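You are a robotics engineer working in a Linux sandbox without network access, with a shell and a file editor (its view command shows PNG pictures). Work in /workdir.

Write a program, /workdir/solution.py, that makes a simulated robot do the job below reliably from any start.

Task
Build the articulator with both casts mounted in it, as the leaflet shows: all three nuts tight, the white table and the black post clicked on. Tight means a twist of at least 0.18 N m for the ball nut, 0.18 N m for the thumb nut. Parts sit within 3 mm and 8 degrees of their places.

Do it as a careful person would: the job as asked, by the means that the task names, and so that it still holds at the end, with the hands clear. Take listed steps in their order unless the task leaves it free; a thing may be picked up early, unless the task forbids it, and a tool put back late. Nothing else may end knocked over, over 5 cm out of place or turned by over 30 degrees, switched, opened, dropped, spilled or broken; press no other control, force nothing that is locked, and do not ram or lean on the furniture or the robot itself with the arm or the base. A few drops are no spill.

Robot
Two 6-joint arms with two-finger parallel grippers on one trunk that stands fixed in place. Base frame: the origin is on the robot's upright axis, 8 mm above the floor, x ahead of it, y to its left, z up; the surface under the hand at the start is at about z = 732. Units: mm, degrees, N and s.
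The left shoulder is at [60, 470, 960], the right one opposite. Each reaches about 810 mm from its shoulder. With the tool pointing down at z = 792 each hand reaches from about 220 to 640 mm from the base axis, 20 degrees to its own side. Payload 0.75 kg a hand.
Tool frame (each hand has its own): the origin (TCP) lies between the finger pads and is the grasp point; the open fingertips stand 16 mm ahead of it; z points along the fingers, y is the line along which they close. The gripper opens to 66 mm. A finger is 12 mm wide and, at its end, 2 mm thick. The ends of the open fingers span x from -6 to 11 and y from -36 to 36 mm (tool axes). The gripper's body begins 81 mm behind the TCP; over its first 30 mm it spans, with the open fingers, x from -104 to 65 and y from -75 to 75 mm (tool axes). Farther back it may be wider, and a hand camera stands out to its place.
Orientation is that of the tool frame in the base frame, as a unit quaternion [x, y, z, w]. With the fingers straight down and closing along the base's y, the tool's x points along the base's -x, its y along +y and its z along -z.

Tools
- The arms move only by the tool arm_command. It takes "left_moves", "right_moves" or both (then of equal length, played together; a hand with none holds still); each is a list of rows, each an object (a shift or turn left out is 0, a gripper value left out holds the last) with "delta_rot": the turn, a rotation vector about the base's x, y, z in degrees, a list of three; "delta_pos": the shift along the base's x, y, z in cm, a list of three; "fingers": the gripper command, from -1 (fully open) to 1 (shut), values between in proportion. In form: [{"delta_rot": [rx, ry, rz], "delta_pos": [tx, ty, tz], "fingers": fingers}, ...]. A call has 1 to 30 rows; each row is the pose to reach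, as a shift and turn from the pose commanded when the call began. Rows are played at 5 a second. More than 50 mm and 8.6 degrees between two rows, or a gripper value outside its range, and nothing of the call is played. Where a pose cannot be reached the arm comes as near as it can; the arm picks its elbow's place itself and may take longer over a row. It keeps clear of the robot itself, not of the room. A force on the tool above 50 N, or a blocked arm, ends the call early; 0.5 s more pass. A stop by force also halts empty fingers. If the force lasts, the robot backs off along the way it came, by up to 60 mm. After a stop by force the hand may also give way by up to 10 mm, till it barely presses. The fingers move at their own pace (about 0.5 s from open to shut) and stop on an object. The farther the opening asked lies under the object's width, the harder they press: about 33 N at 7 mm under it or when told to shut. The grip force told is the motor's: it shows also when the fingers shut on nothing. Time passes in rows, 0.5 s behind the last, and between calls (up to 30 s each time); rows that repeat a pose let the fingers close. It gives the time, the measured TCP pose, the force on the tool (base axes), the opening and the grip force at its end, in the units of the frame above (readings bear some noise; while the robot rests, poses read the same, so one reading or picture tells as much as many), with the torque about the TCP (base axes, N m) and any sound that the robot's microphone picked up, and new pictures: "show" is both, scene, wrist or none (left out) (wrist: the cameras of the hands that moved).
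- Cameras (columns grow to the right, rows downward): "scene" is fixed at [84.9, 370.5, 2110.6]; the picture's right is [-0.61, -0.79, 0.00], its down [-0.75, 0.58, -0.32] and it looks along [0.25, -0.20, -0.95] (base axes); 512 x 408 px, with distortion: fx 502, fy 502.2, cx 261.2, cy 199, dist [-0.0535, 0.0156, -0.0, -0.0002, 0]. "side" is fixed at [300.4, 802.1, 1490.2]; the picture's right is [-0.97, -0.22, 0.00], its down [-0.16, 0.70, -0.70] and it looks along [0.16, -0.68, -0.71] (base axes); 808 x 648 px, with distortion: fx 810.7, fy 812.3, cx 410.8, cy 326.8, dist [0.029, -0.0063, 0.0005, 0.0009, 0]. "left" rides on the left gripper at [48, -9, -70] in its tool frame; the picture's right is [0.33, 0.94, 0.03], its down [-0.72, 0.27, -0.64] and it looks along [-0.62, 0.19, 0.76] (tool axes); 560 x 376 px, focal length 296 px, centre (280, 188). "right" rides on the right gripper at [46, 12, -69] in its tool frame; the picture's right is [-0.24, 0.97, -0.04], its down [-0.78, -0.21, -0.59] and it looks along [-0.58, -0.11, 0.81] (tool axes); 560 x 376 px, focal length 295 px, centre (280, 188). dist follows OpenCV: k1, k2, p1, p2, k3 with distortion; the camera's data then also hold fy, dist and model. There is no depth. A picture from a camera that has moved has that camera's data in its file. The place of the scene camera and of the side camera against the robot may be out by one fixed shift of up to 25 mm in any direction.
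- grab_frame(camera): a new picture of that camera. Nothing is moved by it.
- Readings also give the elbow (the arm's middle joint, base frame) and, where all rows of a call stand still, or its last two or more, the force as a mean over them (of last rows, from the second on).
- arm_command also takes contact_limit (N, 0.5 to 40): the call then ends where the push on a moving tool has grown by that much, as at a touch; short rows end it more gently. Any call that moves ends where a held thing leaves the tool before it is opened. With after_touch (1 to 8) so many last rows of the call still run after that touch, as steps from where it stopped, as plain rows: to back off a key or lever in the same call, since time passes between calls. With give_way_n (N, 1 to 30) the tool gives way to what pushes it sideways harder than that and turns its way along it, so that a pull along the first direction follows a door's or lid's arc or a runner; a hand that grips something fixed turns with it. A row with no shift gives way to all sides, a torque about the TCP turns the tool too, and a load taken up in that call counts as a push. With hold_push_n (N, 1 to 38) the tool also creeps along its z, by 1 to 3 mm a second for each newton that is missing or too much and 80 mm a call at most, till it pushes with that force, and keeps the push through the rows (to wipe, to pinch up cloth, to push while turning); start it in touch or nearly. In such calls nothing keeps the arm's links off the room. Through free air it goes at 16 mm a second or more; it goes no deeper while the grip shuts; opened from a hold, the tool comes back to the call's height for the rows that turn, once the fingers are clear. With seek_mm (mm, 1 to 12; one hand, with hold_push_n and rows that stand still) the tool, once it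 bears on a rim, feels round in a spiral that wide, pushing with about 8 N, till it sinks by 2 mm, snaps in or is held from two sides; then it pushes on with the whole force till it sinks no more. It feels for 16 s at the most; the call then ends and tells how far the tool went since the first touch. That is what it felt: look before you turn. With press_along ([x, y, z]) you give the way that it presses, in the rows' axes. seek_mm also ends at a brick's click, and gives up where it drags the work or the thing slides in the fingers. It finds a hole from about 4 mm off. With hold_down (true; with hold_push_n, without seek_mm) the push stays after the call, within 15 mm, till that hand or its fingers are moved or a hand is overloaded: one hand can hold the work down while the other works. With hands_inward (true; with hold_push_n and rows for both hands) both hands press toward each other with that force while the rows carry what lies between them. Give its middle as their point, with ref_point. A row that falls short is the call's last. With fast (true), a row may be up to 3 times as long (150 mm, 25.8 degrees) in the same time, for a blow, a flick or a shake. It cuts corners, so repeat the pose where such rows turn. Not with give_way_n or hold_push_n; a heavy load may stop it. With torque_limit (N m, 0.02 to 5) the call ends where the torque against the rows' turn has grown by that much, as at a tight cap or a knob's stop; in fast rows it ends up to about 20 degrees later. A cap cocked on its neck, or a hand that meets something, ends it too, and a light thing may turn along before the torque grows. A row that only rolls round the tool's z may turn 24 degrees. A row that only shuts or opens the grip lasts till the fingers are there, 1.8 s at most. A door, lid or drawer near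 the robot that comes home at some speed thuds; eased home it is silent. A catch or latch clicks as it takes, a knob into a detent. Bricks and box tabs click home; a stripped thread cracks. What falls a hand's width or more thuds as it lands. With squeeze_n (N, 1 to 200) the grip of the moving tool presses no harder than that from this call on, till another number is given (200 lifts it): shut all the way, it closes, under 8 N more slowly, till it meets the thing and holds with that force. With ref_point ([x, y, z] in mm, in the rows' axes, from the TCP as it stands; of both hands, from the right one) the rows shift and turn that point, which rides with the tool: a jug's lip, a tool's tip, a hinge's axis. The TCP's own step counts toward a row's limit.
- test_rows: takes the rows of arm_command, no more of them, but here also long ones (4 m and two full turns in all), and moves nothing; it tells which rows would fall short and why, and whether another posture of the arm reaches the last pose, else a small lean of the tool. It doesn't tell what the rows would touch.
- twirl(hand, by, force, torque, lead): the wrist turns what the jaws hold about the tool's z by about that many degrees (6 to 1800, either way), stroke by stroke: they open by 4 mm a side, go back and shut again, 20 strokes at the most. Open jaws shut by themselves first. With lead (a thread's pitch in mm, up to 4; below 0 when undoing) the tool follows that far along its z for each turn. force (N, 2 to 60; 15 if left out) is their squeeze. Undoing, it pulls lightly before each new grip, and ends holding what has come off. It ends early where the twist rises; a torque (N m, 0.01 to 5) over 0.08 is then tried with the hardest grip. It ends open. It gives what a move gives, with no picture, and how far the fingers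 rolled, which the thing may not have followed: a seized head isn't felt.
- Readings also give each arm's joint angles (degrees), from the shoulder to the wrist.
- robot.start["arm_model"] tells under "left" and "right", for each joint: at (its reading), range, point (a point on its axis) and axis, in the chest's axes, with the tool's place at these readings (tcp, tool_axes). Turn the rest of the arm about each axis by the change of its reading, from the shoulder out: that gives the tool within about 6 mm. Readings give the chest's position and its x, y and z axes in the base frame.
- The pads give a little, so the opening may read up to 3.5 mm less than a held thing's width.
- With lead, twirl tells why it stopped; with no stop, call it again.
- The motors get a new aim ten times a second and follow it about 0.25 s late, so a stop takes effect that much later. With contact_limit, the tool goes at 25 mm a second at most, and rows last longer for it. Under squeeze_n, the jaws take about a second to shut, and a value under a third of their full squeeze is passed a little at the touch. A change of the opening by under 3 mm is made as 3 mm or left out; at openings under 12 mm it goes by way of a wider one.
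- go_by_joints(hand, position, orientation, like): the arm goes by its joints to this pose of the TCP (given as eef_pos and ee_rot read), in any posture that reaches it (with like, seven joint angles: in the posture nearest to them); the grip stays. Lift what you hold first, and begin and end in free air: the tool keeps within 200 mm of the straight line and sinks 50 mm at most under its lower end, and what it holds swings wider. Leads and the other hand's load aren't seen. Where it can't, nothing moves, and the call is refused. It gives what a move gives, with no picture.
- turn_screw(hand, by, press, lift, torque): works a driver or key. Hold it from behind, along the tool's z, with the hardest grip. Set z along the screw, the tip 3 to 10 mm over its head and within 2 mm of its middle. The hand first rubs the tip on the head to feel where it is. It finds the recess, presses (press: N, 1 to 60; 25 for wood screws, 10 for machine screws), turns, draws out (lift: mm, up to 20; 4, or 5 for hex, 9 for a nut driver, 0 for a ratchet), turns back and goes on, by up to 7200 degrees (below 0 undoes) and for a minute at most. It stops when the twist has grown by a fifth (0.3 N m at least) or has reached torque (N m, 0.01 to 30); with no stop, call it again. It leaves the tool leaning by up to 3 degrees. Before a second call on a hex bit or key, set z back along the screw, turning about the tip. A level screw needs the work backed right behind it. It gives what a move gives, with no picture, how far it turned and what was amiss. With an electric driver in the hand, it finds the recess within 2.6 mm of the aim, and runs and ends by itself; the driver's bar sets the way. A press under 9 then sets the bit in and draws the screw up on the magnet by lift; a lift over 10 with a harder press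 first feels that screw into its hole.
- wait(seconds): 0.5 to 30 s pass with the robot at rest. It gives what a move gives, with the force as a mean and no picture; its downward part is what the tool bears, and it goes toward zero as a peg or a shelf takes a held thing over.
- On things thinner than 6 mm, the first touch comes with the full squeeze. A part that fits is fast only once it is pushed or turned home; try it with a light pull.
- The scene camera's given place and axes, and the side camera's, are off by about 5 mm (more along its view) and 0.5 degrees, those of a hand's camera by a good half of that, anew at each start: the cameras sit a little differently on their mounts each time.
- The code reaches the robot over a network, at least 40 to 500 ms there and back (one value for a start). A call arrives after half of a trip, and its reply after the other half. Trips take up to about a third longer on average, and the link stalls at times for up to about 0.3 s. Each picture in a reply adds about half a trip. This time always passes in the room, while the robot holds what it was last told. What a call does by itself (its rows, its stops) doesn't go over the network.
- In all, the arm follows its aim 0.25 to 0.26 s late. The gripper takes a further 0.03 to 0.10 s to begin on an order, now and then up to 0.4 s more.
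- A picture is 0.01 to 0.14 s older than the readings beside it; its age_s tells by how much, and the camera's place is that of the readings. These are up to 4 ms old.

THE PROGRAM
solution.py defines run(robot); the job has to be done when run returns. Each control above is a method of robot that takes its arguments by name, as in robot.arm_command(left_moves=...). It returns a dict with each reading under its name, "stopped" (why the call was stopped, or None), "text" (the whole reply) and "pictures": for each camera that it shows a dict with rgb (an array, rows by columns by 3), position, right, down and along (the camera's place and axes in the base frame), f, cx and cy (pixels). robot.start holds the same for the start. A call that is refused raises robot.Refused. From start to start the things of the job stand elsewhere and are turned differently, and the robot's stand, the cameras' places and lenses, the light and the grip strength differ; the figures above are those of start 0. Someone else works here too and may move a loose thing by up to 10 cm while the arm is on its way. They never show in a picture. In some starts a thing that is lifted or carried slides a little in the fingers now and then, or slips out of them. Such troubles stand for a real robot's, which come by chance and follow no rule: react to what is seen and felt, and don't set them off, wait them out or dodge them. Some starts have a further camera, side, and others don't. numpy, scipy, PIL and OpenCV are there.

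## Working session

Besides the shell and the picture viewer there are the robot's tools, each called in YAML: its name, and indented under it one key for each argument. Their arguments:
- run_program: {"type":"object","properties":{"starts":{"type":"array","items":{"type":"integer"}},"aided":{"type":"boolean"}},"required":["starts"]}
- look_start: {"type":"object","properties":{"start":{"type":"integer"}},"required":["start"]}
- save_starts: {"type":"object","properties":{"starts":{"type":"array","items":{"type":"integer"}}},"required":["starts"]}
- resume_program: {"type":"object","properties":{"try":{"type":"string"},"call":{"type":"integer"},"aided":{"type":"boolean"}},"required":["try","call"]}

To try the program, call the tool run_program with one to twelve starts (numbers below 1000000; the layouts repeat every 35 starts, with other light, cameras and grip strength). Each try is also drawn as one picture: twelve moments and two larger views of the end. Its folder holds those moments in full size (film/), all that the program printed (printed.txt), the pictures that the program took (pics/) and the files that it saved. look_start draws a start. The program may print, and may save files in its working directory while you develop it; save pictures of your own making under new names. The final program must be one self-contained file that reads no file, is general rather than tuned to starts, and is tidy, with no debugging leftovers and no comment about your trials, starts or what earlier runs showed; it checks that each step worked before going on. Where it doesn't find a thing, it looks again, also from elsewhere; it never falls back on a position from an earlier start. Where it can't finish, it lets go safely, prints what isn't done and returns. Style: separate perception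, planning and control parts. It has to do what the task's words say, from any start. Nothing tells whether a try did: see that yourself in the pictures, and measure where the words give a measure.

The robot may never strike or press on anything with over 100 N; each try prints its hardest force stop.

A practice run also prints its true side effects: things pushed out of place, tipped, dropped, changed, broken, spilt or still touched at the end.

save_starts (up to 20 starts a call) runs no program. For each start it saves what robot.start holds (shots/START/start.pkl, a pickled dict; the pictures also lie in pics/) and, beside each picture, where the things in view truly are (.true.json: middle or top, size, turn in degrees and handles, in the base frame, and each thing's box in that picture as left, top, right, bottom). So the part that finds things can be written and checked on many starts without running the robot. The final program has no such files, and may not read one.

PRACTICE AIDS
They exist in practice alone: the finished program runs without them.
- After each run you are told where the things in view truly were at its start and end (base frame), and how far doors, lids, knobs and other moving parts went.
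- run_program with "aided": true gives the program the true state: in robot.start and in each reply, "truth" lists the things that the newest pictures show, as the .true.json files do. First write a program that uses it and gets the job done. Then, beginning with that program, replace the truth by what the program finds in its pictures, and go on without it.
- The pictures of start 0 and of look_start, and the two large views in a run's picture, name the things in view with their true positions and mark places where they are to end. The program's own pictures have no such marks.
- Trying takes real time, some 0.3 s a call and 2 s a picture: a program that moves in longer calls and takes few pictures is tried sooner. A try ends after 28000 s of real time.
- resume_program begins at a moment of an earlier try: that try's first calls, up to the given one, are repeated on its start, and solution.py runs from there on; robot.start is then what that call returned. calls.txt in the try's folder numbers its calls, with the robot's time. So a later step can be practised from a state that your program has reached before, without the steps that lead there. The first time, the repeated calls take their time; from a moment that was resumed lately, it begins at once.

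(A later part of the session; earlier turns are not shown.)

```bash
cd /workdir; cat src/0_head.py src/1_geometry.py src/8_control.py
```

```text
"""Builds the dental articulator with a two-armed robot.

Geometry    rigid motions, the arms' kinematics and the shapes of the parts and the gripper
Perception  finds the parts in the hand cameras' pictures and calibrates the arms on them
Planning    picks the place to build at, and a hand and a grasp for each part
Control     moves the soft arms precisely, and grips, sets down, presses and tightens
Job         the leaflet's steps, each one checked before the next begins

Lengths are in mm, forces in N; joint angles, yaws and leans are in degrees, twists in radians.
"""
from dataclasses import dataclass
from functools import cache
from itertools import product

import cv2
import numpy as np
from scipy.linalg import block_diag
from scipy.spatial import ConvexHull
from scipy.spatial.transform import Rotation


# ======================================================================================
# Geometry
# ======================================================================================

UP = np.array([0.0, 0.0, 1.0])


def rot_x(angle):
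    c, s = np.cos(np.radians(angle)), np.sin(np.radians(angle))
    return np.array([[1, 0, 0], [0, c, -s], [0, s, c]])


def rot_y(angle):
    c, s = np.cos(np.radians(angle)), np.sin(np.radians(angle))
    return np.array([[c, 0, s], [0, 1, 0], [-s, 0, c]])


def rot_z(angle):
    c, s = np.cos(np.radians(angle)), np.sin(np.radians(angle))
    return np.array([[c, -s, 0], [s, c, 0], [0, 0, 1]])


def pose(rotation=None, position=(0, 0, 0)):
    result = np.eye(4)
    if rotation is not None:
        result[:3, :3] = rotation
    result[:3, 3] = position
    return result


def shift(x=0.0, y=0.0, z=0.0):
    return pose(None, (x, y, z))


def invert(place):
    return np.linalg.inv(place)


def carry(place, points):
    return points @ place[:3, :3].T + place[:3, 3]


def from_twist(twist):
    return pose(cv2.Rodrigues(np.array(twist[3:], float))[0], twist[:3])


def to_twist(place):
    return np.concatenate([place[:3, 3], Rotation.from_matrix(place[:3, :3]).as_rotvec()])


def adjoint(place):
    """Turns a small motion given in the axes of `place` into the same motion in its parent's."""
    x, y, z = place[:3, 3]
    result = np.zeros((6, 6))
    result[:3, :3] = result[3:, 3:] = place[:3, :3]
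    result[:3, 3:] = np.array([[0, -z, y], [z, 0, -x], [-y, x, 0]]) @ place[:3, :3]
    return result


def spread(lengths, angles):
    """Standard deviations of a twist, from millimetres and degrees."""
    return np.concatenate([np.ones(3) * lengths, np.ones(3) * np.radians(angles)])


def unit(vectors):
    return vectors / np.maximum(np.linalg.norm(vectors, axis=-1, keepdims=True), 1e-9)


def heading(vector):
    return np.degrees(np.arctan2(vector[1], vector[0]))


def wrap(angle, period=360.0):
    return (angle + period / 2) % period - period / 2


def angle_between(a, b):
    return np.degrees(np.arccos(np.clip(unit(a) @ unit(b), -1, 1)))


# ---- Arm kinematics: waist, shoulder, elbow, forearm roll, wrist pitch, tool roll ----

SHOULDER = {"left": np.array([60.0, 470.0, 960.0]), "right": np.array([60.0, -470.0, 960.0])}
UPPER_ARM = np.array([59.55, 0.0, 300.0])
FOREARM = 300.0
WRIST_TO_TOOL = 199.8
JOINT_STOPS = np.array([[-150, -80, 20, -150, 8, -173], [150, 69.5, 172, 150, 125, 173]])


def chain(side, joints):
    """The tool's pose, and a point on each joint's axis with that axis."""
    waist = rot_z(joints[0])
    fore = waist @ rot_y(joints[1] + joints[2])
    rolled = fore @ rot_z(joints[3])
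    tool = rolled @ rot_y(joints[4]) @ rot_z(joints[5])
    shoulder = SHOULDER[side]
    elbow = shoulder + waist @ rot_y(joints[1]) @ UPPER_ARM
    wrist = elbow + FOREARM * fore[:, 2]
    points = np.array([shoulder, shoulder, elbow, wrist, wrist, wrist])
    axes = np.array([UP, waist[:, 1], waist[:, 1], fore[:, 2], rolled[:, 1], tool[:, 2]])
    return pose(tool, wrist + WRIST_TO_TOOL * tool[:, 2]), points, axes


def forward(side, joints):
    return chain(side, joints)[0]


def inverse(side, tools):
    """The joint angles that give tool poses with the elbow up. Beyond its length the arm is stretched."""
    x, y, z = np.moveaxis(tools[..., :3, 3] - WRIST_TO_TOOL * tools[..., :3, 2] - SHOULDER[side], -1, 0)
    upper, kink = np.linalg.norm(UPPER_ARM), np.arctan2(UPPER_ARM[0], UPPER_ARM[2])
    span = np.clip(np.sqrt(x * x + y * y + z * z), 50, upper + FOREARM - 0.01)
    waist = np.arctan2(y, x)
    shoulder = np.arctan2(np.hypot(x, y), z) - np.arccos((upper ** 2 + span ** 2 - FOREARM ** 2) / (2 * upper * span)) - kink
    elbow = np.arccos((span ** 2 - upper ** 2 - FOREARM ** 2) / (2 * upper * FOREARM)) + kink
    ahead, left, up = np.moveaxis(tools[..., :3, :3], (-2, -1), (0, 1))
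    ahead, left = np.cos(waist) * ahead + np.sin(waist) * left, np.cos(waist) * left - np.sin(waist) * ahead
    dip = shoulder + elbow
    ahead, up = np.cos(dip) * ahead - np.sin(dip) * up, np.sin(dip) * ahead + np.cos(dip) * up
    return np.degrees(np.stack([waist, shoulder, elbow, np.arctan2(left[2], ahead[2]),
                                np.arccos(np.clip(up[2], -1, 1)), np.arctan2(up[1], -up[0])], axis=-1))


def pointing_down(yaw, lean=0.0):
    """A tool that closes level, its camera on the side away from `yaw` and its fingers leaning toward it."""
    return rot_z(yaw) @ rot_y(180 - lean)


# ---- Shapes ----

class Solid:
    """A convex body. `outline` and `crease` tell how well its contour and its inner edges show."""

    def __init__(self, *layers, outline=1.0, crease=0.0):
        self.corners = np.vstack(layers)
        self.outline, self.crease = outline, crease
        self.hull = ConvexHull(self.corners)
        self.planes = np.unique(self.hull.equations.round(5), axis=0)
        self.centre = (self.corners.min(0) + self.corners.max(0)) / 2
        self.radius = np.linalg.norm(self.corners - self.centre, axis=1).max()

    def edges(self):
        """Both ends of each edge and the normals of the two faces that meet there."""
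        face, corner = np.nonzero(self.hull.neighbors > np.arange(len(self.hull.neighbors))[:, None])
        first, second = self.hull.equations[face, :3], self.hull.equations[self.hull.neighbors[face, corner], :3]
        ends = [self.corners[self.hull.simplices[face, (corner + k) % 3]] for k in (1, 2)]
        bent = np.sum(first * second, axis=1) < 0.9999
        return ends[0][bent], ends[1][bent], first[bent], second[bent]

    def distance(self, points):
        """How far the points lie outside the body at least; negative inside it."""
        return (points @ self.planes[:, :3].T + self.planes[:, 3]).max(axis=1)

    def hides(self, points, eye, margin):
        rays = eye - points
        along = np.clip(np.sum((self.centre - points) * rays, axis=1) / np.sum(rays * rays, axis=1), 0, 1)
        hidden = np.linalg.norm(points + along[:, None] * rays - self.centre, axis=1) < self.radius + margin
        if hidden.any():
            height = points[hidden] @ self.planes[:, :3].T + self.planes[:, 3] - margin
            slope = rays[hidden] @ self.planes[:, :3].T + 1e-9
            crossing = -height / slope
            hidden[hidden] = (np.where(slope < 0, crossing, 0).max(axis=1)
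                              < np.where(slope > 0, crossing, 1).min(axis=1))
        return hidden


class Mark:
    """A closed line that shows on a level face, such as the rim of a hole."""

    def __init__(self, corners, crease=1.0, facing=UP):
        self.corners, self.facing = corners, facing
        self.outline, self.crease = 0.0, crease

    def edges(self):
        normals = np.tile(self.facing, (len(self.corners), 1))
        return self.corners, np.roll(self.corners, 1, axis=0), normals, normals


class Shape:
    """Convex bodies and marks, with sample points along all their edges."""

    STEP = 2.0

    def __init__(self, pieces):
        self.solids = [piece for piece in pieces if isinstance(piece, Solid)]
        self.corners = np.vstack([solid.corners for solid in self.solids])
        self.bounds = self.corners.min(0), self.corners.max(0)
        self.centre = sum(self.bounds) / 2
        self.radius = np.linalg.norm(self.corners - self.centre, axis=1).max()
        self.height = self.corners[:, 2].max()
        samples = [np.concatenate(column) for column in zip(*map(self.sample, pieces))]
        self.points, self.steps, self.first, self.second, self.outline, self.crease = samples

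    def sample(self, piece):
        starts, ends, first, second = piece.edges()
        counts = np.ceil(np.linalg.norm(ends - starts, axis=1) / self.STEP).astype(int)
        edge = np.repeat(np.arange(len(counts)), counts)
        steps = ((ends - starts) / counts[:, None])[edge]
        points = starts[edge] + steps * (np.arange(len(edge)) - (np.cumsum(counts) - counts)[edge] + 0.5)[:, None]
        sharp = (np.sum(first * second, axis=1) < 0.75) | isinstance(piece, Mark)
        bare = np.ones(len(points), bool)
        for other in self.solids:
            if other is not piece and isinstance(piece, Solid):
                bare &= other.distance(points) > 0.02
        columns = points, steps, first[edge], second[edge], np.full(len(edge), piece.outline), piece.crease * sharp[edge]
        return [column[bare] for column in columns]

    def weights_from(self, eye):
        """How well each edge sample shows from a point, but for what stands before it."""
        rays = eye - self.points
        first, second = np.sum(rays * self.first, axis=1) > 0, np.sum(rays * self.second, axis=1) > 0
        return np.where(first != second, self.outline, self.crease * first)


def ring(radius, z, x=0.0, y=0.0, count=24):
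    angles = np.linspace(0, 2 * np.pi, count, endpoint=False)
    radius = radius * (1 + (np.pi / count) ** 2 / 3)
    return np.column_stack([x + radius * np.cos(angles), y + radius * np.sin(angles), np.full(count, z)])


def drum(radius, bottom, top, x=0.0, y=0.0, count=24, **looks):
    return Solid(ring(radius, bottom, x, y, count), ring(radius, top, x, y, count), **looks)


def oblong(half, near, far, z, corner=0.0):
    """A rectangle from -half to half in x and from near to far in y, with rounded corners."""
    points = []
    for k, (x, y) in enumerate([(half - corner, far - corner), (corner - half, far - corner),
                                (corner - half, near + corner), (half - corner, near + corner)]):
        angles = np.radians(90 * k + np.linspace(0, 90, 5 if corner else 1))
        points += [(x + corner * np.cos(a), y + corner * np.sin(a), z) for a in angles]
    return np.array(points)


def slab(half, near, far, bottom, top, corner=0.0, **looks):
    return Solid(oblong(half, near, far, bottom, corner), oblong(half, near, far, top, corner), **looks)


def mirrored(half_outline, z, size=1.0):
    """A level outline from its half at positive x."""
    half = size * np.array(half_outline, float)
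    return np.column_stack([np.vstack([half, half[::-1] * (-1, 1)]), np.full(2 * len(half), z)])


# ======================================================================================
# Control
# ======================================================================================

class Trouble(Exception):
    """A step did not come off as it should."""


STROKE = 165.0  # the tool rolls from minus this to this while it turns a nut
THREAD_PITCH = 1.0


class Arm:
    """Drives one arm. Its joints are soft and stick, so each aim leads its joint by a learnt angle."""

    LINK_WEIGHTS = (7.8, 7.4, 8.3)  # N: upper arm, forearm, hand
    SAG = np.array([0.0, 0.145, 0.105, 0.65, 0.35, 0.0])  # degrees for each N m of the arm's own weight
    SOFTNESS = np.array([0.29, 0.29, 0.19, 1.3, 0.62, 1.44])  # degrees for each N m of a load
    STICTION = np.array([0.15, 0.6, 0.18, 0.14, 0.18, 0.19])  # degrees
    LIFT = np.array([0.0, -0.2, 0.0, 0.0, 0.0, 0.0])  # degrees: the shoulder rubs harder on its way up
    NEGLIGIBLE = np.array([0.012, 0.03, 0.02, 0.04, 0.04, 0.12])  # degrees

    def __init__(self, robot, hand):
        self.robot, self.hand, self.side, self.partner = robot, hand, hand.side, None
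        self.joints = joint_reading(robot.start, self.side)
        self.ways = np.zeros(6)
        self.burden, self.clicked = 0.0, False
        self.learnt = {way: np.zeros(6) for way in (-1, 1)}
        self.aim = self.joints + self.lead(self.joints, self.ways)
        self.take_reply(robot.start)

    @property
    def tool(self):
        self.hand.take_posture(self.joints, self.ways, self.opening)
        return self.hand.tool.place()

    def take_reply(self, reply):
        joints = joint_reading(reply, self.side)
        self.ways = np.where(np.abs(joints - self.joints) > 0.2, np.sign(joints - self.joints), self.ways)
        self.reply, self.joints, self.opening = reply, joints, reply[f"{self.side}_gripper_width"]
        self.hand.take_posture(self.joints, self.ways, self.opening)

    def weight_torques(self, joints):
        tool, points, axes = chain(self.side, joints)
        centres = (points[1] + points[2]) / 2, (points[2] + points[3]) / 2, carry(tool, np.array([-5.0, 0, -105.0]))
        torques = np.zeros(6)
        for weight, centre, count in zip(self.LINK_WEIGHTS, centres, (2, 3, 6)):
            torques[:count] -= weight * np.cross(axes, centre - points)[:count, 2] / 1000
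        return torques

    def lead(self, joints, ways):
        """How far the aim has to lie from the joints to turn them these ways, or to leave them at rest."""
        weight = self.weight_torques(joints)
        learnt = ((1 + ways) * self.learnt[1] + (1 - ways) * self.learnt[-1]) / 2
        return ways * (self.STICTION + 0.06 * np.abs(weight)) - self.SAG * weight + self.LIFT + learnt \
            - self.burden * self.give(joints, FINGERTIP)

    def give(self, joints, point):
        """How far the joints yield to each newton that bears down on a point which rides with the tool."""
        tool, points, axes = chain(self.side, joints)
        return -self.SOFTNESS * np.cross(axes, carry(tool, point) - points)[:, 2] / 1000

    def thrust(self, joints, force, point):
        """The lead with which the joints push such a point straight down."""
        return self.lead(joints, np.array([0, 1, 1, 0, 0, 0]) * min(1.0, force / 5)) + force * self.give(joints, point)

    def slack_aim(self):
        """The aim with which the arm stays where it is and presses on nothing. A stop leaves it so."""
        return self.joints - self.SAG * self.weight_torques(self.joints)

    def rows_between(self, first, last, speed):
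        step = to_twist(invert(forward(self.side, first)) @ forward(self.side, last))
        turn = max(np.degrees(np.linalg.norm(step[3:])), abs(last[5] - first[5]))
        count = int(max(np.linalg.norm(step[:3]) / 49, turn / 8.5) / speed) + 1
        if count == 1:
            return [last]
        aims = np.linspace(first, last, count + 1 + count // 8)
        return [row for pair in zip(aims, aims[1:]) for row in self.rows_between(*pair, speed)]

    def play(self, aims, opening=None, **options):
        """Sends the aims, with as many rows between them as the robot's limits ask for."""
        speed = 2.5 if options.get("fast") else 1
        rows = [row for pair in zip([self.aim, *aims], aims) for row in self.rows_between(*pair, speed)]
        grip = {} if opening is None else {"fingers": float(np.clip(1 - 2 * opening / FULL_OPENING, -1, 1))}
        show = options.pop("show", "none")
        while rows:
            batch, rows = rows[:30], rows[30:]
            origin = forward(self.side, self.aim)
            moves = [dict(delta_pos=((tool[:3, 3] - origin[:3, 3]) / 10).tolist(),
                          delta_rot=np.degrees(to_twist(pose(tool[:3, :3] @ origin[:3, :3].T))[3:]).tolist(), **grip)
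                     for tool in (forward(self.side, aim) for aim in batch)]
            reply = self.robot.arm_command(**{f"{self.side}_moves": moves}, show="none" if rows else show, **options)
            self.clicked |= any(sound in reply["text"].partition("heard")[2] for sound in ("snap", "click"))
            for arm in (self, self.partner):
                arm.take_reply(reply)
                if reply["stopped"]:
                    arm.aim = arm.slack_aim()
            if reply["stopped"]:
                return False
            self.aim = batch[-1]
        return True

    def follow(self, path, free=True, rest=2, **options):
        """Takes the joints along a path. In free air, it learns the lead from where they end."""
        start, aims = self.joints, []
        for before, joints in zip([start, *path], path):
            ways = np.sign(joints - before) * (np.abs(joints - before) > self.NEGLIGIBLE)
            aims.append(joints + self.lead(joints, ways))
        if not self.play(aims + aims[-1:] * rest, **options):
            raise Trouble(f"the {self.side} arm was stopped: {self.reply['stopped']}")
        if free and rest:
            for way, learnt in self.learnt.items():
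                learnt += np.where(ways == way, 0.25, 0.08 * np.abs(ways)) * (path[-1] - self.joints)
                np.clip(learnt, -1.0, 1.0, out=learnt)

    def joints_for(self, tool):
        joints = self.hand.joints_near(tool)
        if np.linalg.norm(self.hand.tool_at(joints)[:3, 3] - tool[:3, 3]) > 40:
            raise Trouble(f"the {self.side} arm cannot reach that far")
        return joints

    def line(self, goal, step):
        start = self.tool
        twist = to_twist(invert(start) @ goal)
        count = int(max(np.linalg.norm(twist[:3]) / step, np.degrees(np.linalg.norm(twist[3:])) / 7.5)) + 1
        return [self.joints_for(start @ from_twist(twist * k / count)) for k in range(1, count + 1)]

    def move(self, goal, step=20.0, **options):
        """Takes the tool along a straight line."""
        self.follow(self.line(goal, step), **options)

    def miss(self, goal, point):
        """How far a point that rides with the tool is from where it should be."""
        return carry(self.tool, point) - carry(goal, point)

    def settle(self, goal, point, tolerance, tries=6):
        """Brings a point that rides with the tool right over its place."""
        for _ in range(tries):
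            miss = self.miss(goal, point)
            if np.linalg.norm(miss[:2]) < tolerance and abs(miss[2]) < 0.5 + 2 * tolerance:
                break
            self.move(goal)

    def shot(self):
        """A picture from where the arm rests."""
        if self.side not in (self.reply.get("pictures") or {}):
            self.play([self.aim], show="wrist")
        return Shot(self.side, View(self.reply["pictures"][self.side]), self.joints, self.ways, self.opening)
```

```bash
cd /workdir; cat src/9_skills.py
```

```text
    def grip(self, opening, **options):
        self.play([self.aim] * 2, opening, **options)

    def relax(self):
        """Stops pressing, but does not turn back."""
        self.burden = 0.0
        self.play([np.append((self.joints + self.lead(self.joints, np.zeros(6)))[:5], self.aim[5])] * 2)

    def lift(self, height):
        """Lifts a load, and learns its weight from how far the arm sags."""
        goal = shift(z=height) @ self.tool
        self.move(goal, 8, free=False, show="wrist")
        each = (forward(self.side, self.joints + self.give(self.joints, FINGERTIP)) - forward(self.side, self.joints))[2, 3]
        self.burden = max(0.0, (self.miss(goal, FINGERTIP)[2] + 1.0) / each)

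    def wiggle(self, point):
        """Rubs a point that rides with the tool round in a small spiral, pushing lightly, so that a hole finds its peg."""
        about, tool = pose(None, carry(self.tool, point)), self.tool
        path = [about @ pose(rot_z(1.5 * np.sin(phase / 35)), rot_z(phase) @ (0.8 + phase / 450, 0, -5)) @ invert(about) @ tool
                for phase in range(0, 1080, 40)]
        self.follow([self.joints_for(tool) for tool in path], free=False, rest=0)

    def press(self, force, point=FINGERTIP):
        return self.play([self.joints + self.thrust(self.joints, force, point)] * 3)

    def spin(self, start, angles, force, point, **options):
        """Turns the tool from a posture about the line through the wrist and a point, and pushes that point down."""
        tool, points, _ = chain(self.side, start)
        wrist, axis = pose(None, points[3]), unit(carry(tool, point) - points[3])
        path = [inverse(self.side, wrist @ from_twist([0, 0, 0, *np.radians(angle) * axis]) @ invert(wrist) @ tool)
                for angle in angles]
        return self.play([joints + self.thrust(joints, force, point) for joints in path], **options)

    def upright_at(self, point, roll):
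        """The tool pose that has the nut pad at a point, with the last joint at an angle."""
        yaw = heading(point - SHOULDER[self.side]) - roll - self.hand.arm.misreading[5]
        rotation = pointing_down(yaw, np.degrees(NUT_PAD[0] / (WRIST_TO_TOOL + NUT_PAD[2])))
        return pose(rotation, point - rotation @ NUT_PAD)


class Worker:
    """Looks, grips, sets down, presses and screws with the two arms."""

    # x, y, z, yaw and lean of the left tool for a look over its half of the bench
    SURVEY = ((240, 40, 1010, -30, -15), (360, 160, 1060, 90, -30), (440, 120, 1060, 60, -30), (480, 280, 1060, 90, -30),
              (480, 320, 1010, 30, -30), (520, 280, 1010, -90, -15), (520, 320, 1010, -60, -15), (520, 360, 1060, -90, -30),
              (240, 400, 1010, -90, -30), (320, 400, 1060, 0, -30))
    PARKING = (300, 480, 1010, 0, 0)
    CLICK_FORCES = (12, 22, 30, 36)
    PECKS = ((0, 0), (0, 0), (2, 0), (-2, 0), (0, 1.5), (0, -1.5))  # where a part is tried, along the tool's x and y
    BRACE_FORCE = 20
    TIGHT = 0.31  # N m as the wrist reads it, with its friction of up to 0.07

    def __init__(self, robot):
        self.world = World(robot.start)
        self.belief, self.frame = self.world.belief, self.world.part(FRAME)
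        self.finder, self.planner = Finder(self.world), None
        self.arms = {side: Arm(robot, hand) for side, hand in self.world.hands.items()}
        for side, arm in self.arms.items():
            arm.partner = self.arms[OTHER[side]]

    # ---- Moving about ----

    @staticmethod
    def posture(arm, x, y, z, yaw, lean):
        mirror = np.sign(SHOULDER[arm.side][1])
        return pose(pointing_down(mirror * yaw, lean), (x, mirror * y, z))

    def park(self, arm, solids=()):
        goal = self.posture(arm, *self.PARKING)
        if np.linalg.norm(arm.miss(goal, FINGERTIP)) > 50:
            arm.follow(self.planner.flight(arm.side, arm.tool, goal, solids) if self.planner else [arm.joints_for(goal)])

    def fly(self, arm, goal, opening=None, solids=()):
        """Takes a hand through the air. The other one makes room, unless it is among the solids to avoid."""
        if not solids:
            self.park(arm.partner)
        arm.follow(self.planner.flight(arm.side, arm.tool, goal, solids), rest=3, opening=opening, show="wrist")

    # ---- Looking ----

    def tour(self, aside=0):
        """Shots of the whole bench."""
        shots = []
        for side, order in (("left", 1), ("right", -1)):
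            arm = self.arms[side]
            self.park(arm.partner)
            if self.planner:
                self.park(arm)
            for x, y, z, yaw, lean in self.SURVEY[::order]:
                arm.follow([arm.joints_for(self.posture(arm, x - abs(aside), y, z, yaw + aside, lean))], rest=3, show="wrist")
                shots.append(arm.shot())
        return shots

    def survey(self):
        shots = [arm.shot() for arm in self.arms.values()]
        for aside in (0, 20, -20):
            fresh = self.tour(aside)
            shots += fresh
            if not aside:
                for shot in shots:
                    self.world.see_fingers(shot)
                self.finder.learn_bench_colour(shots)
            self.finder.find_kit(shots)
            missing = [part.kind.name for part in self.world.kit if not part.parent]
            if not missing:
                self.planner = Planner(self.world, BenchMap(self.finder, shots))
                return
        raise Trouble("not found: " + ", ".join(missing))

    def search(self, part):
        """Finds a part that is not where it was believed to be: first around that place, then all over the bench."""
        spot, shots = part.place()[:3, 3] * (1, 1, 0) + self.world.bench_height * UP, []
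        for side, tool in self.planner.viewpoints(spot, (290, 350, 420)):
            self.fly(self.arms[side], tool, None if self.world.load(side) else FULL_OPENING)
            shots.append(self.arms[side].shot())
        if not self.finder.find_again(part, shots, np.clip(spot[:2] + [[-150], [150]], *WORK_AREA)):
            if not self.finder.find_again(part, shots + self.tour(), WORK_AREA):
                raise Trouble(f"the {part.kind.name} is nowhere to be seen")

    def look(self, arm, part):
        if part is self.world.load(arm.side):
            deviations, about = self.world.leeway(part)
            self.belief.loosen(part, 0.08 * deviations, about)
        return self.world.watch(arm.shot(), part)

    def look_at_work(self, arm):
        """Follows the frame, the parts on it and the part in the hand. Tells whether the work is still there."""
        shot = arm.shot()
        if self.world.load(arm.side):
            self.look(arm, self.world.load(arm.side))
        evidence = self.world.watch(shot, self.frame)
        return evidence + sum(self.world.see(shot, part) for part in self.world.parts if part.parent is self.frame) >= 0

    # ---- Taking and putting ----

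    def pick(self, arm, part, grasp):
        """Takes a part and lifts it clear."""
        def goal(back=0.0):
            return part.place() @ grasp.tool @ shift(z=-back)

        planned, lift = goal(), HOLDS[part.kind].lift
        if part.parent is self.frame:
            lift = 20 + next(step.entry for step in STEPS if step.kind is part.kind)
        self.fly(arm, goal(55), grasp.opening)
        for back in (18, 0):
            if self.look(arm, part) < 0:
                self.search(part)
                if np.abs(to_twist(invert(planned) @ goal()) / spread(8, 12)).max() > 1:
                    raise Trouble(f"the {part.kind.name} has been moved")
                self.fly(arm, goal(55), grasp.opening)
                self.look(arm, part)
            arm.move(goal(back), 12 if back else 5, show="wrist" if back else "none")
        arm.settle(goal(), FINGERTIP, 0.8, 3)
        self.close_on(arm, part, grasp)
        arm.lift(lift)
        self.look(arm, part)

    def close_on(self, arm, part, grasp):
        arm.grip(0, squeeze_n=HOLDS[part.kind].squeeze)
        if not -6 < arm.opening - grasp.width < 5:
            raise Trouble(f"the fingers did not close on the {part.kind.name}")
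        self.belief.hand_over(part, arm.hand.tool)
        pads = grasp.tool @ pose(None, FINGERTIP)
        self.belief.loosen(part, spread((0.6, 1.5, 0.3), (0.7, 0.7, 2.0)), pads)
        self.belief.assume(arm.hand.tool, part, invert(grasp.tool), spread((9, 0.4, 9), 30), pads)

    def lower(self, arm, place, entry, look, allowance=np.inf):
        """Lowers the part in a hand to a place, which is asked for anew after each look. Tells if it got down."""
        part = self.world.load(arm.side)

        def goal(height):
            return shift(z=height) @ place() @ invert(part.local)

        def sink(height):
            arm.move(goal(height - 2.5), 3 if height > entry - 25 else 7, free=False)
            return arm.miss(goal(height), part.local[:3, 3])[2] < allowance

        arm.move(goal(entry + 4), 10, show="wrist")
        look(arm)
        arm.settle(goal(entry + 3), part.local[:3, 3], 0.5)
        for height in sorted({max(entry - 9, 0), 0}, reverse=True):
            if not sink(height):
                arm.wiggle(part.local[:3, 3])
                if not sink(height):
                    return False
        return True

    def let_go(self, arm, parent):
        """Opens the hand and draws it back."""
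        part = self.world.load(arm.side)
        arm.relax()
        self.belief.hand_over(part, parent)
        arm.grip(min(arm.opening + 12, FULL_OPENING), squeeze_n=200)
        arm.follow(arm.line(arm.tool @ shift(z=-24), 6) + [arm.joints_for(arm.tool @ shift(z=-back)) for back in (38, 55)],
                   show="wrist")

    def put_down(self, arm, place):
        """Stands or lays the part in a hand on the bench."""
        part = self.world.load(arm.side)
        self.fly(arm, shift(z=35) @ place @ invert(part.local))
        self.look(arm, part)
        self.lower(arm, lambda: place, 3, lambda _: self.look(arm, part))
        self.let_go(arm, self.world.bench)
        deviations, about = self.world.leeway(part)
        self.belief.restart(part, self.world.bench, invert(self.world.bench.place()) @ place, 0.3 * deviations, about)
        if self.look(arm, part) <= 0:
            self.search(part)

    def hover(self, arm, goal):
        """Takes a hand to a pose high over the work, and makes sure that the work is still below."""
        for _ in range(3):
            self.fly(arm, goal())
            if self.look_at_work(arm):
                return
            self.search(self.frame)
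        raise Trouble("the frame does not show clearly")

    def insert(self, arm, seat, step):
        """Puts the part in a hand on its seat, and pushes it home if it has to click."""
        part, arm.clicked = self.world.load(arm.side), False
        self.hover(arm, lambda: shift(z=step.entry + 35) @ seat() @ invert(part.local))
        if not self.planner.fits(arm.side, seat()):
            raise Trouble(f"the {part.kind.name} cannot be put in as it is held")
        for attempt, aside in enumerate(self.PECKS):
            aside = shift(*arm.tool[:2, :2] @ aside)
            allowance = min(2.2 + 0.5 * attempt, 3.7) + 2 * bool(step.fastening)
            if self.lower(arm, lambda: aside @ seat(), step.entry, self.look_at_work, allowance):
                break
        else:
            raise Trouble(f"the {part.kind.name} does not go in")
        if step.fastening:
            self.push_home(arm, part.local[:3, 3])
        self.leave_on(arm, seat())

    def leave_on(self, arm, seat):
        part = self.world.load(arm.side)
        self.let_go(arm, self.frame)
        self.belief.restart(part, self.frame, invert(self.frame.place()) @ seat, spread(0.5, (0.5, 0.5, 1.2)))

    # ---- Pressing and screwing ----

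    def push_home(self, arm, point):
        """Pushes harder and harder till a click is heard."""
        height = arm.tool[2, 3]
        for force in self.CLICK_FORCES:
            if arm.clicked or arm.tool[2, 3] < height - 7 or not arm.press(force, point):
                break

    def poke(self, part):
        """Pushes a part that stands on its stud home with the fingertips. Returns the arm that did."""
        top = carry(self.world.sized(part.place()), part.shape.height * UP)
        _, side, tool = self.planner.poke(SHOULDER, top, Obstacles(self.planner.bench, self.planner.layout(part)), 4.0)
        if not side:
            raise Trouble(f"no hand can push the {part.kind.name} home")
        arm = self.arms[side]
        arm.clicked = False
        self.touch(arm, invert(self.frame.place()) @ tool)
        self.push_home(arm, FINGERTIP)
        self.withdraw(arm)
        return arm

    def touch(self, arm, tool, solids=()):
        """Sets the shut fingertips on the work. The tool's pose is given in the frame's axes."""
        self.fly(arm, self.frame.place() @ tool @ shift(z=-60), 0, solids)
        self.look_at_work(arm)
        arm.move(shift(z=5) @ self.frame.place() @ tool, 12, show="wrist")
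        self.look_at_work(arm)
        arm.settle(shift(z=4) @ self.frame.place() @ tool, FINGERTIP, 0.8, 3)
        arm.move(shift(z=-3) @ self.frame.place() @ tool, 3, free=False)

    def withdraw(self, arm):
        arm.relax()
        arm.move(shift(z=6) @ arm.tool, 3, rest=0)
        arm.move(arm.tool @ shift(z=-55), 12, show="wrist")

    def screw(self, arm, nut, seat, step):
        """Runs a nut down its thread and tightens it. For a ball nut the other hand holds the frame down."""
        helper = arm.partner if step.kind is BALL_NUT else None
        self.hover(arm, lambda: arm.upright_at(seat()[:3, 3] + (step.entry + 32) * UP, -STROKE))
        sweep = self.planner.sweep(arm.side, seat())
        try:
            if helper:
                tool = self.planner.brace(arm.side, self.frame.place(), seat(), self.planner.layout(nut))[2]
                if tool is None:
                    raise Trouble("no hand can hold the frame")
                self.touch(helper, invert(self.frame.place()) @ tool, sweep)
                helper.press(self.BRACE_FORCE)
            if self.world.load(arm.side):
                self.look_at_work(arm)
                if angle_between(nut.place()[:3, 2], UP) > 6:
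                    raise Trouble(f"the {nut.kind.name} sits askew in the fingers")
                turn = pose(rot_z(heading((invert(seat()) @ nut.place())[:3, 0])))
                self.lower(arm, lambda: shift(z=step.entry - 1) @ seat() @ turn, 1, self.look_at_work)
            self.run_down(arm, helper, nut, seat, step)
        finally:
            if helper:
                self.withdraw(helper)
                self.park(helper, sweep)

    def run_down(self, arm, helper, nut, seat, step):
        """Turns a nut stroke by stroke till it is tight, and lets go of it."""
        height, twists = nut.place()[2, 3] - seat()[2, 3], []
        try:
            for stroke in range(int(step.entry) + 8):
                if stroke or not self.world.load(arm.side):
                    height = self.regrip(arm, nut, seat, height)
                roll, pad = arm.joints[5], NUT_PAD if stroke else nut.local[:3, 3]
                if not arm.spin(arm.joints, np.arange(8, STROKE - roll, 8), 0, pad, torque_limit=0.12):
                    twists.append(self.tighten(arm, helper, pad))
                height = max(0.0, height - THREAD_PITCH * (arm.joints[5] - roll) / 360)
                if twists and twists[-1] > self.TIGHT or sum(twist > self.TIGHT - 0.09 for twist in twists) > 2:
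                    return
            raise Trouble(f"the {nut.kind.name} does not get tight")
        finally:
            if self.world.load(arm.side):
                self.leave_on(arm, shift(z=height) @ seat())

    def regrip(self, arm, nut, seat, height):
        """Lets go of a nut, rolls back and takes it again. Returns its height over its seat."""
        hold = HOLDS[nut.kind]
        width = self.world.scale * hold.lines[0][0]
        self.belief.restart(nut, self.frame, invert(self.frame.place()) @ shift(z=height) @ seat(), spread((0.5, 0.5, 0.6), 0.3))
        arm.relax()
        arm.grip(width + 11)
        arm.move(shift(z=8) @ arm.tool, 4, rest=0)
        arm.follow([arm.joints_for(arm.upright_at(nut.place()[:3, 3] + (hold.tips + 10) * UP, -STROKE))],
                   rest=3, fast=True, show="wrist")
        self.look_at_work(arm)
        if self.look(arm, nut) < -0.02:
            nut.lose()
            raise Trouble(f"the {nut.kind.name} has come off")
        goal = arm.upright_at(nut.place()[:3, 3] + max(hold.tips, 3.0 - height) * UP, -STROKE)
        arm.move(goal, 4)
        arm.settle(goal, NUT_PAD, 0.6, 4)
        self.close_on(arm, nut, Grasp(invert(nut.place()) @ goal, width, 0))
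        return nut.place()[2, 3] - seat()[2, 3]

    def tighten(self, arm, helper, pad):
        """Turns on in small steps till the twist is high enough or the fingers slip. Returns the highest twist."""
        if helper:
            helper.press(self.BRACE_FORCE)
        start, opening, twist = arm.joints, arm.opening, 0.0
        for angle in np.arange(5, min(50, JOINT_STOPS[1, 5] - start[5]), 4):
            if twist > self.TIGHT or arm.opening < max(opening - 3, 15):
                break
            arm.spin(start, [angle] * 2, 0 if helper else 15, pad)
            twist = max(twist, arm.reply[f"{arm.side}_torque"][2])
        return twist

    # ---- After trouble ----

    def recover(self):
        """Frees the hands and raises them. What one of them still holds is put on the bench."""
        for arm in self.arms.values():
            part = self.world.load(arm.side)
            if part and arm.opening < 4:
                part.lose()
            if self.world.load(arm.side):
                arm.move(shift(z=self.planner.way_out(part)) @ arm.tool, 6, free=False)
                place = self.planner.put_away(arm.side)
                if place is None:
                    raise Trouble(f"there is no room to put the {part.kind.name} down")
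                self.put_down(arm, place)
            elif carry(arm.tool, FINGERTIP)[2] < self.world.bench_height + 160:
                arm.relax()
                arm.grip(min(arm.opening + 12, FULL_OPENING))
                self.withdraw(arm)

    def finish(self):
        self.recover()
        for arm in self.arms.values():
            self.park(arm)


# ======================================================================================
# The job
# ======================================================================================

class Job:
    ATTEMPTS = 7

    def __init__(self, robot):
        self.worker = Worker(robot)
        self.world, self.frame = self.worker.world, self.worker.frame
        self.mounted, self.fastened = [], set()

    @property
    def steps_left(self):
        return STEPS[len(self.mounted):]

    def seat(self, step):
        """Where a step's part has to go, lined up with the part that takes it."""
        seat = self.worker.planner.seat(step, self.frame.place())
        if step.guide is not FRAME:
            own = next(other for other in STEPS if other.kind is step.guide)
            seat[:2, 3] = carry(self.world.sized(self.world.part(step.guide).place()), np.subtract(step.seat, own.seat))[:2]
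        return seat

    def fetch(self, part, place, sides=SHOULDER, step=None):
        """Takes a part so that it can be put at a place, by way of the bench if need be. Returns that last leg."""
        worker = self.worker
        if not part.parent:
            worker.search(part)
        for _ in range(4):
            leg = worker.planner.next_leg(part, place, sides, step)[0]
            if not leg.side:
                break
            worker.pick(worker.arms[leg.side], part, leg.grasp)
            if leg.place is place:
                return leg
            worker.put_down(worker.arms[leg.side], leg.place @ leg.twin)
        raise Trouble(f"no hand can bring the {part.kind.name} to its place")

    def place_frame(self):
        if not self.frame.parent:
            self.worker.search(self.frame)
        site = self.worker.planner.site(self.steps_left)
        if site is not None:
            self.worker.put_down(self.worker.arms[self.fetch(self.frame, site).side], site)

    def mount(self, part, step):
        worker, planner = self.worker, self.worker.planner
        started = bool(step.fastening) and part.parent is self.frame and np.linalg.norm(self.misfit(part, step)[:2]) < 3
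        arm = None
        if part in self.fastened:
            pass
        elif step.fastening == "screw":
            sides = planner.screwing_sides(step, self.frame.place(), planner.layout(part))
            if not sides:
                raise Trouble(f"no hand can turn the {part.kind.name} where the frame stands")
            arm = worker.arms[min(sides, key=sides.get) if started else self.fetch(part, self.seat(step), sides, step).side]
            worker.screw(arm, part, lambda: self.seat(step), step)
        elif not started:
            leg = self.fetch(part, self.seat(step), step=step)
            arm = worker.arms[leg.side]
            worker.insert(arm, lambda: self.seat(step) @ leg.twin, step)
        if step.fastening == "click" and part not in self.fastened:
            arm = arm if arm and arm.clicked else worker.poke(part)
            if not arm.clicked:
                raise Trouble(f"the {part.kind.name} has not clicked")
            self.fastened.add(part)
        self.check(arm, part, step)

    def misfit(self, part, step):
        """How far a part's middle is from its place along the frame's axes, and by how much it is turned."""
        miss, centre = invert(self.worker.planner.seat(step, np.eye(4))) @ part.local, self.world.scale * part.shape.centre
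        yaw = heading(miss[:3, 0])
        return (*(carry(miss, centre) - rot_z(yaw * (part.kind.period < 360)) @ centre),
                wrap(yaw, part.kind.period) if part.kind.period else 0.0, angle_between(miss[:3, 2], UP))

    def check(self, arm, part, step):
        """Makes sure by sight that a part sits on its seat. In doubt, it looks from elsewhere too."""
        worker, before = self.worker, self.world.belief.snapshot()
        for side, tool in [(arm.side, None)] + worker.planner.viewpoints(part.place()[:3, 3], (190, 230, 280))[:2]:
            self.world.belief.restore(before)
            if tool is not None:
                worker.fly(worker.arms[side], tool, FULL_OPENING)
            worker.look_at_work(worker.arms[side])
            evidence, misfit = worker.look(worker.arms[side], part), self.misfit(part, step)
            if part in self.fastened or evidence > 0 and np.linalg.norm(misfit[:3]) < 2.8 and np.linalg.norm(misfit[3:]) < 6.5:
                return
        if evidence < 0:
            part.lose()
        raise Trouble(f"the {part.kind.name} does not sit right")

    def persist(self, action, *arguments):
        """Tries an action till it comes off, and brings the hands to order after each failure."""
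        for attempt in range(self.ATTEMPTS):
            try:
                if attempt:
                    self.worker.recover()
                return action(*arguments)
            except Trouble as trouble:
                print(f"Setback: {trouble}.")
        raise Trouble("too many setbacks in one step")

    def build(self):
        if not self.worker.planner:
            self.persist(self.worker.survey)
            self.persist(self.place_frame)
        for step in self.steps_left:
            loose = [part for part in self.world.kit if part.kind is step.kind and part not in self.mounted]
            part = min(loose, key=lambda part: np.linalg.norm((part.place() - self.seat(step))[:3, 3]))
            self.persist(self.mount, part, step)
            self.mounted.append(part)


def run(robot):
    job = Job(robot)
    try:
        job.build()
        print("The articulator is built.")
    except (Trouble, robot.Refused) as trouble:
        print(f"Giving up: {trouble}. Not done: {', '.join(step.kind.name for step in job.steps_left)}.")
    job.worker.finish()
```

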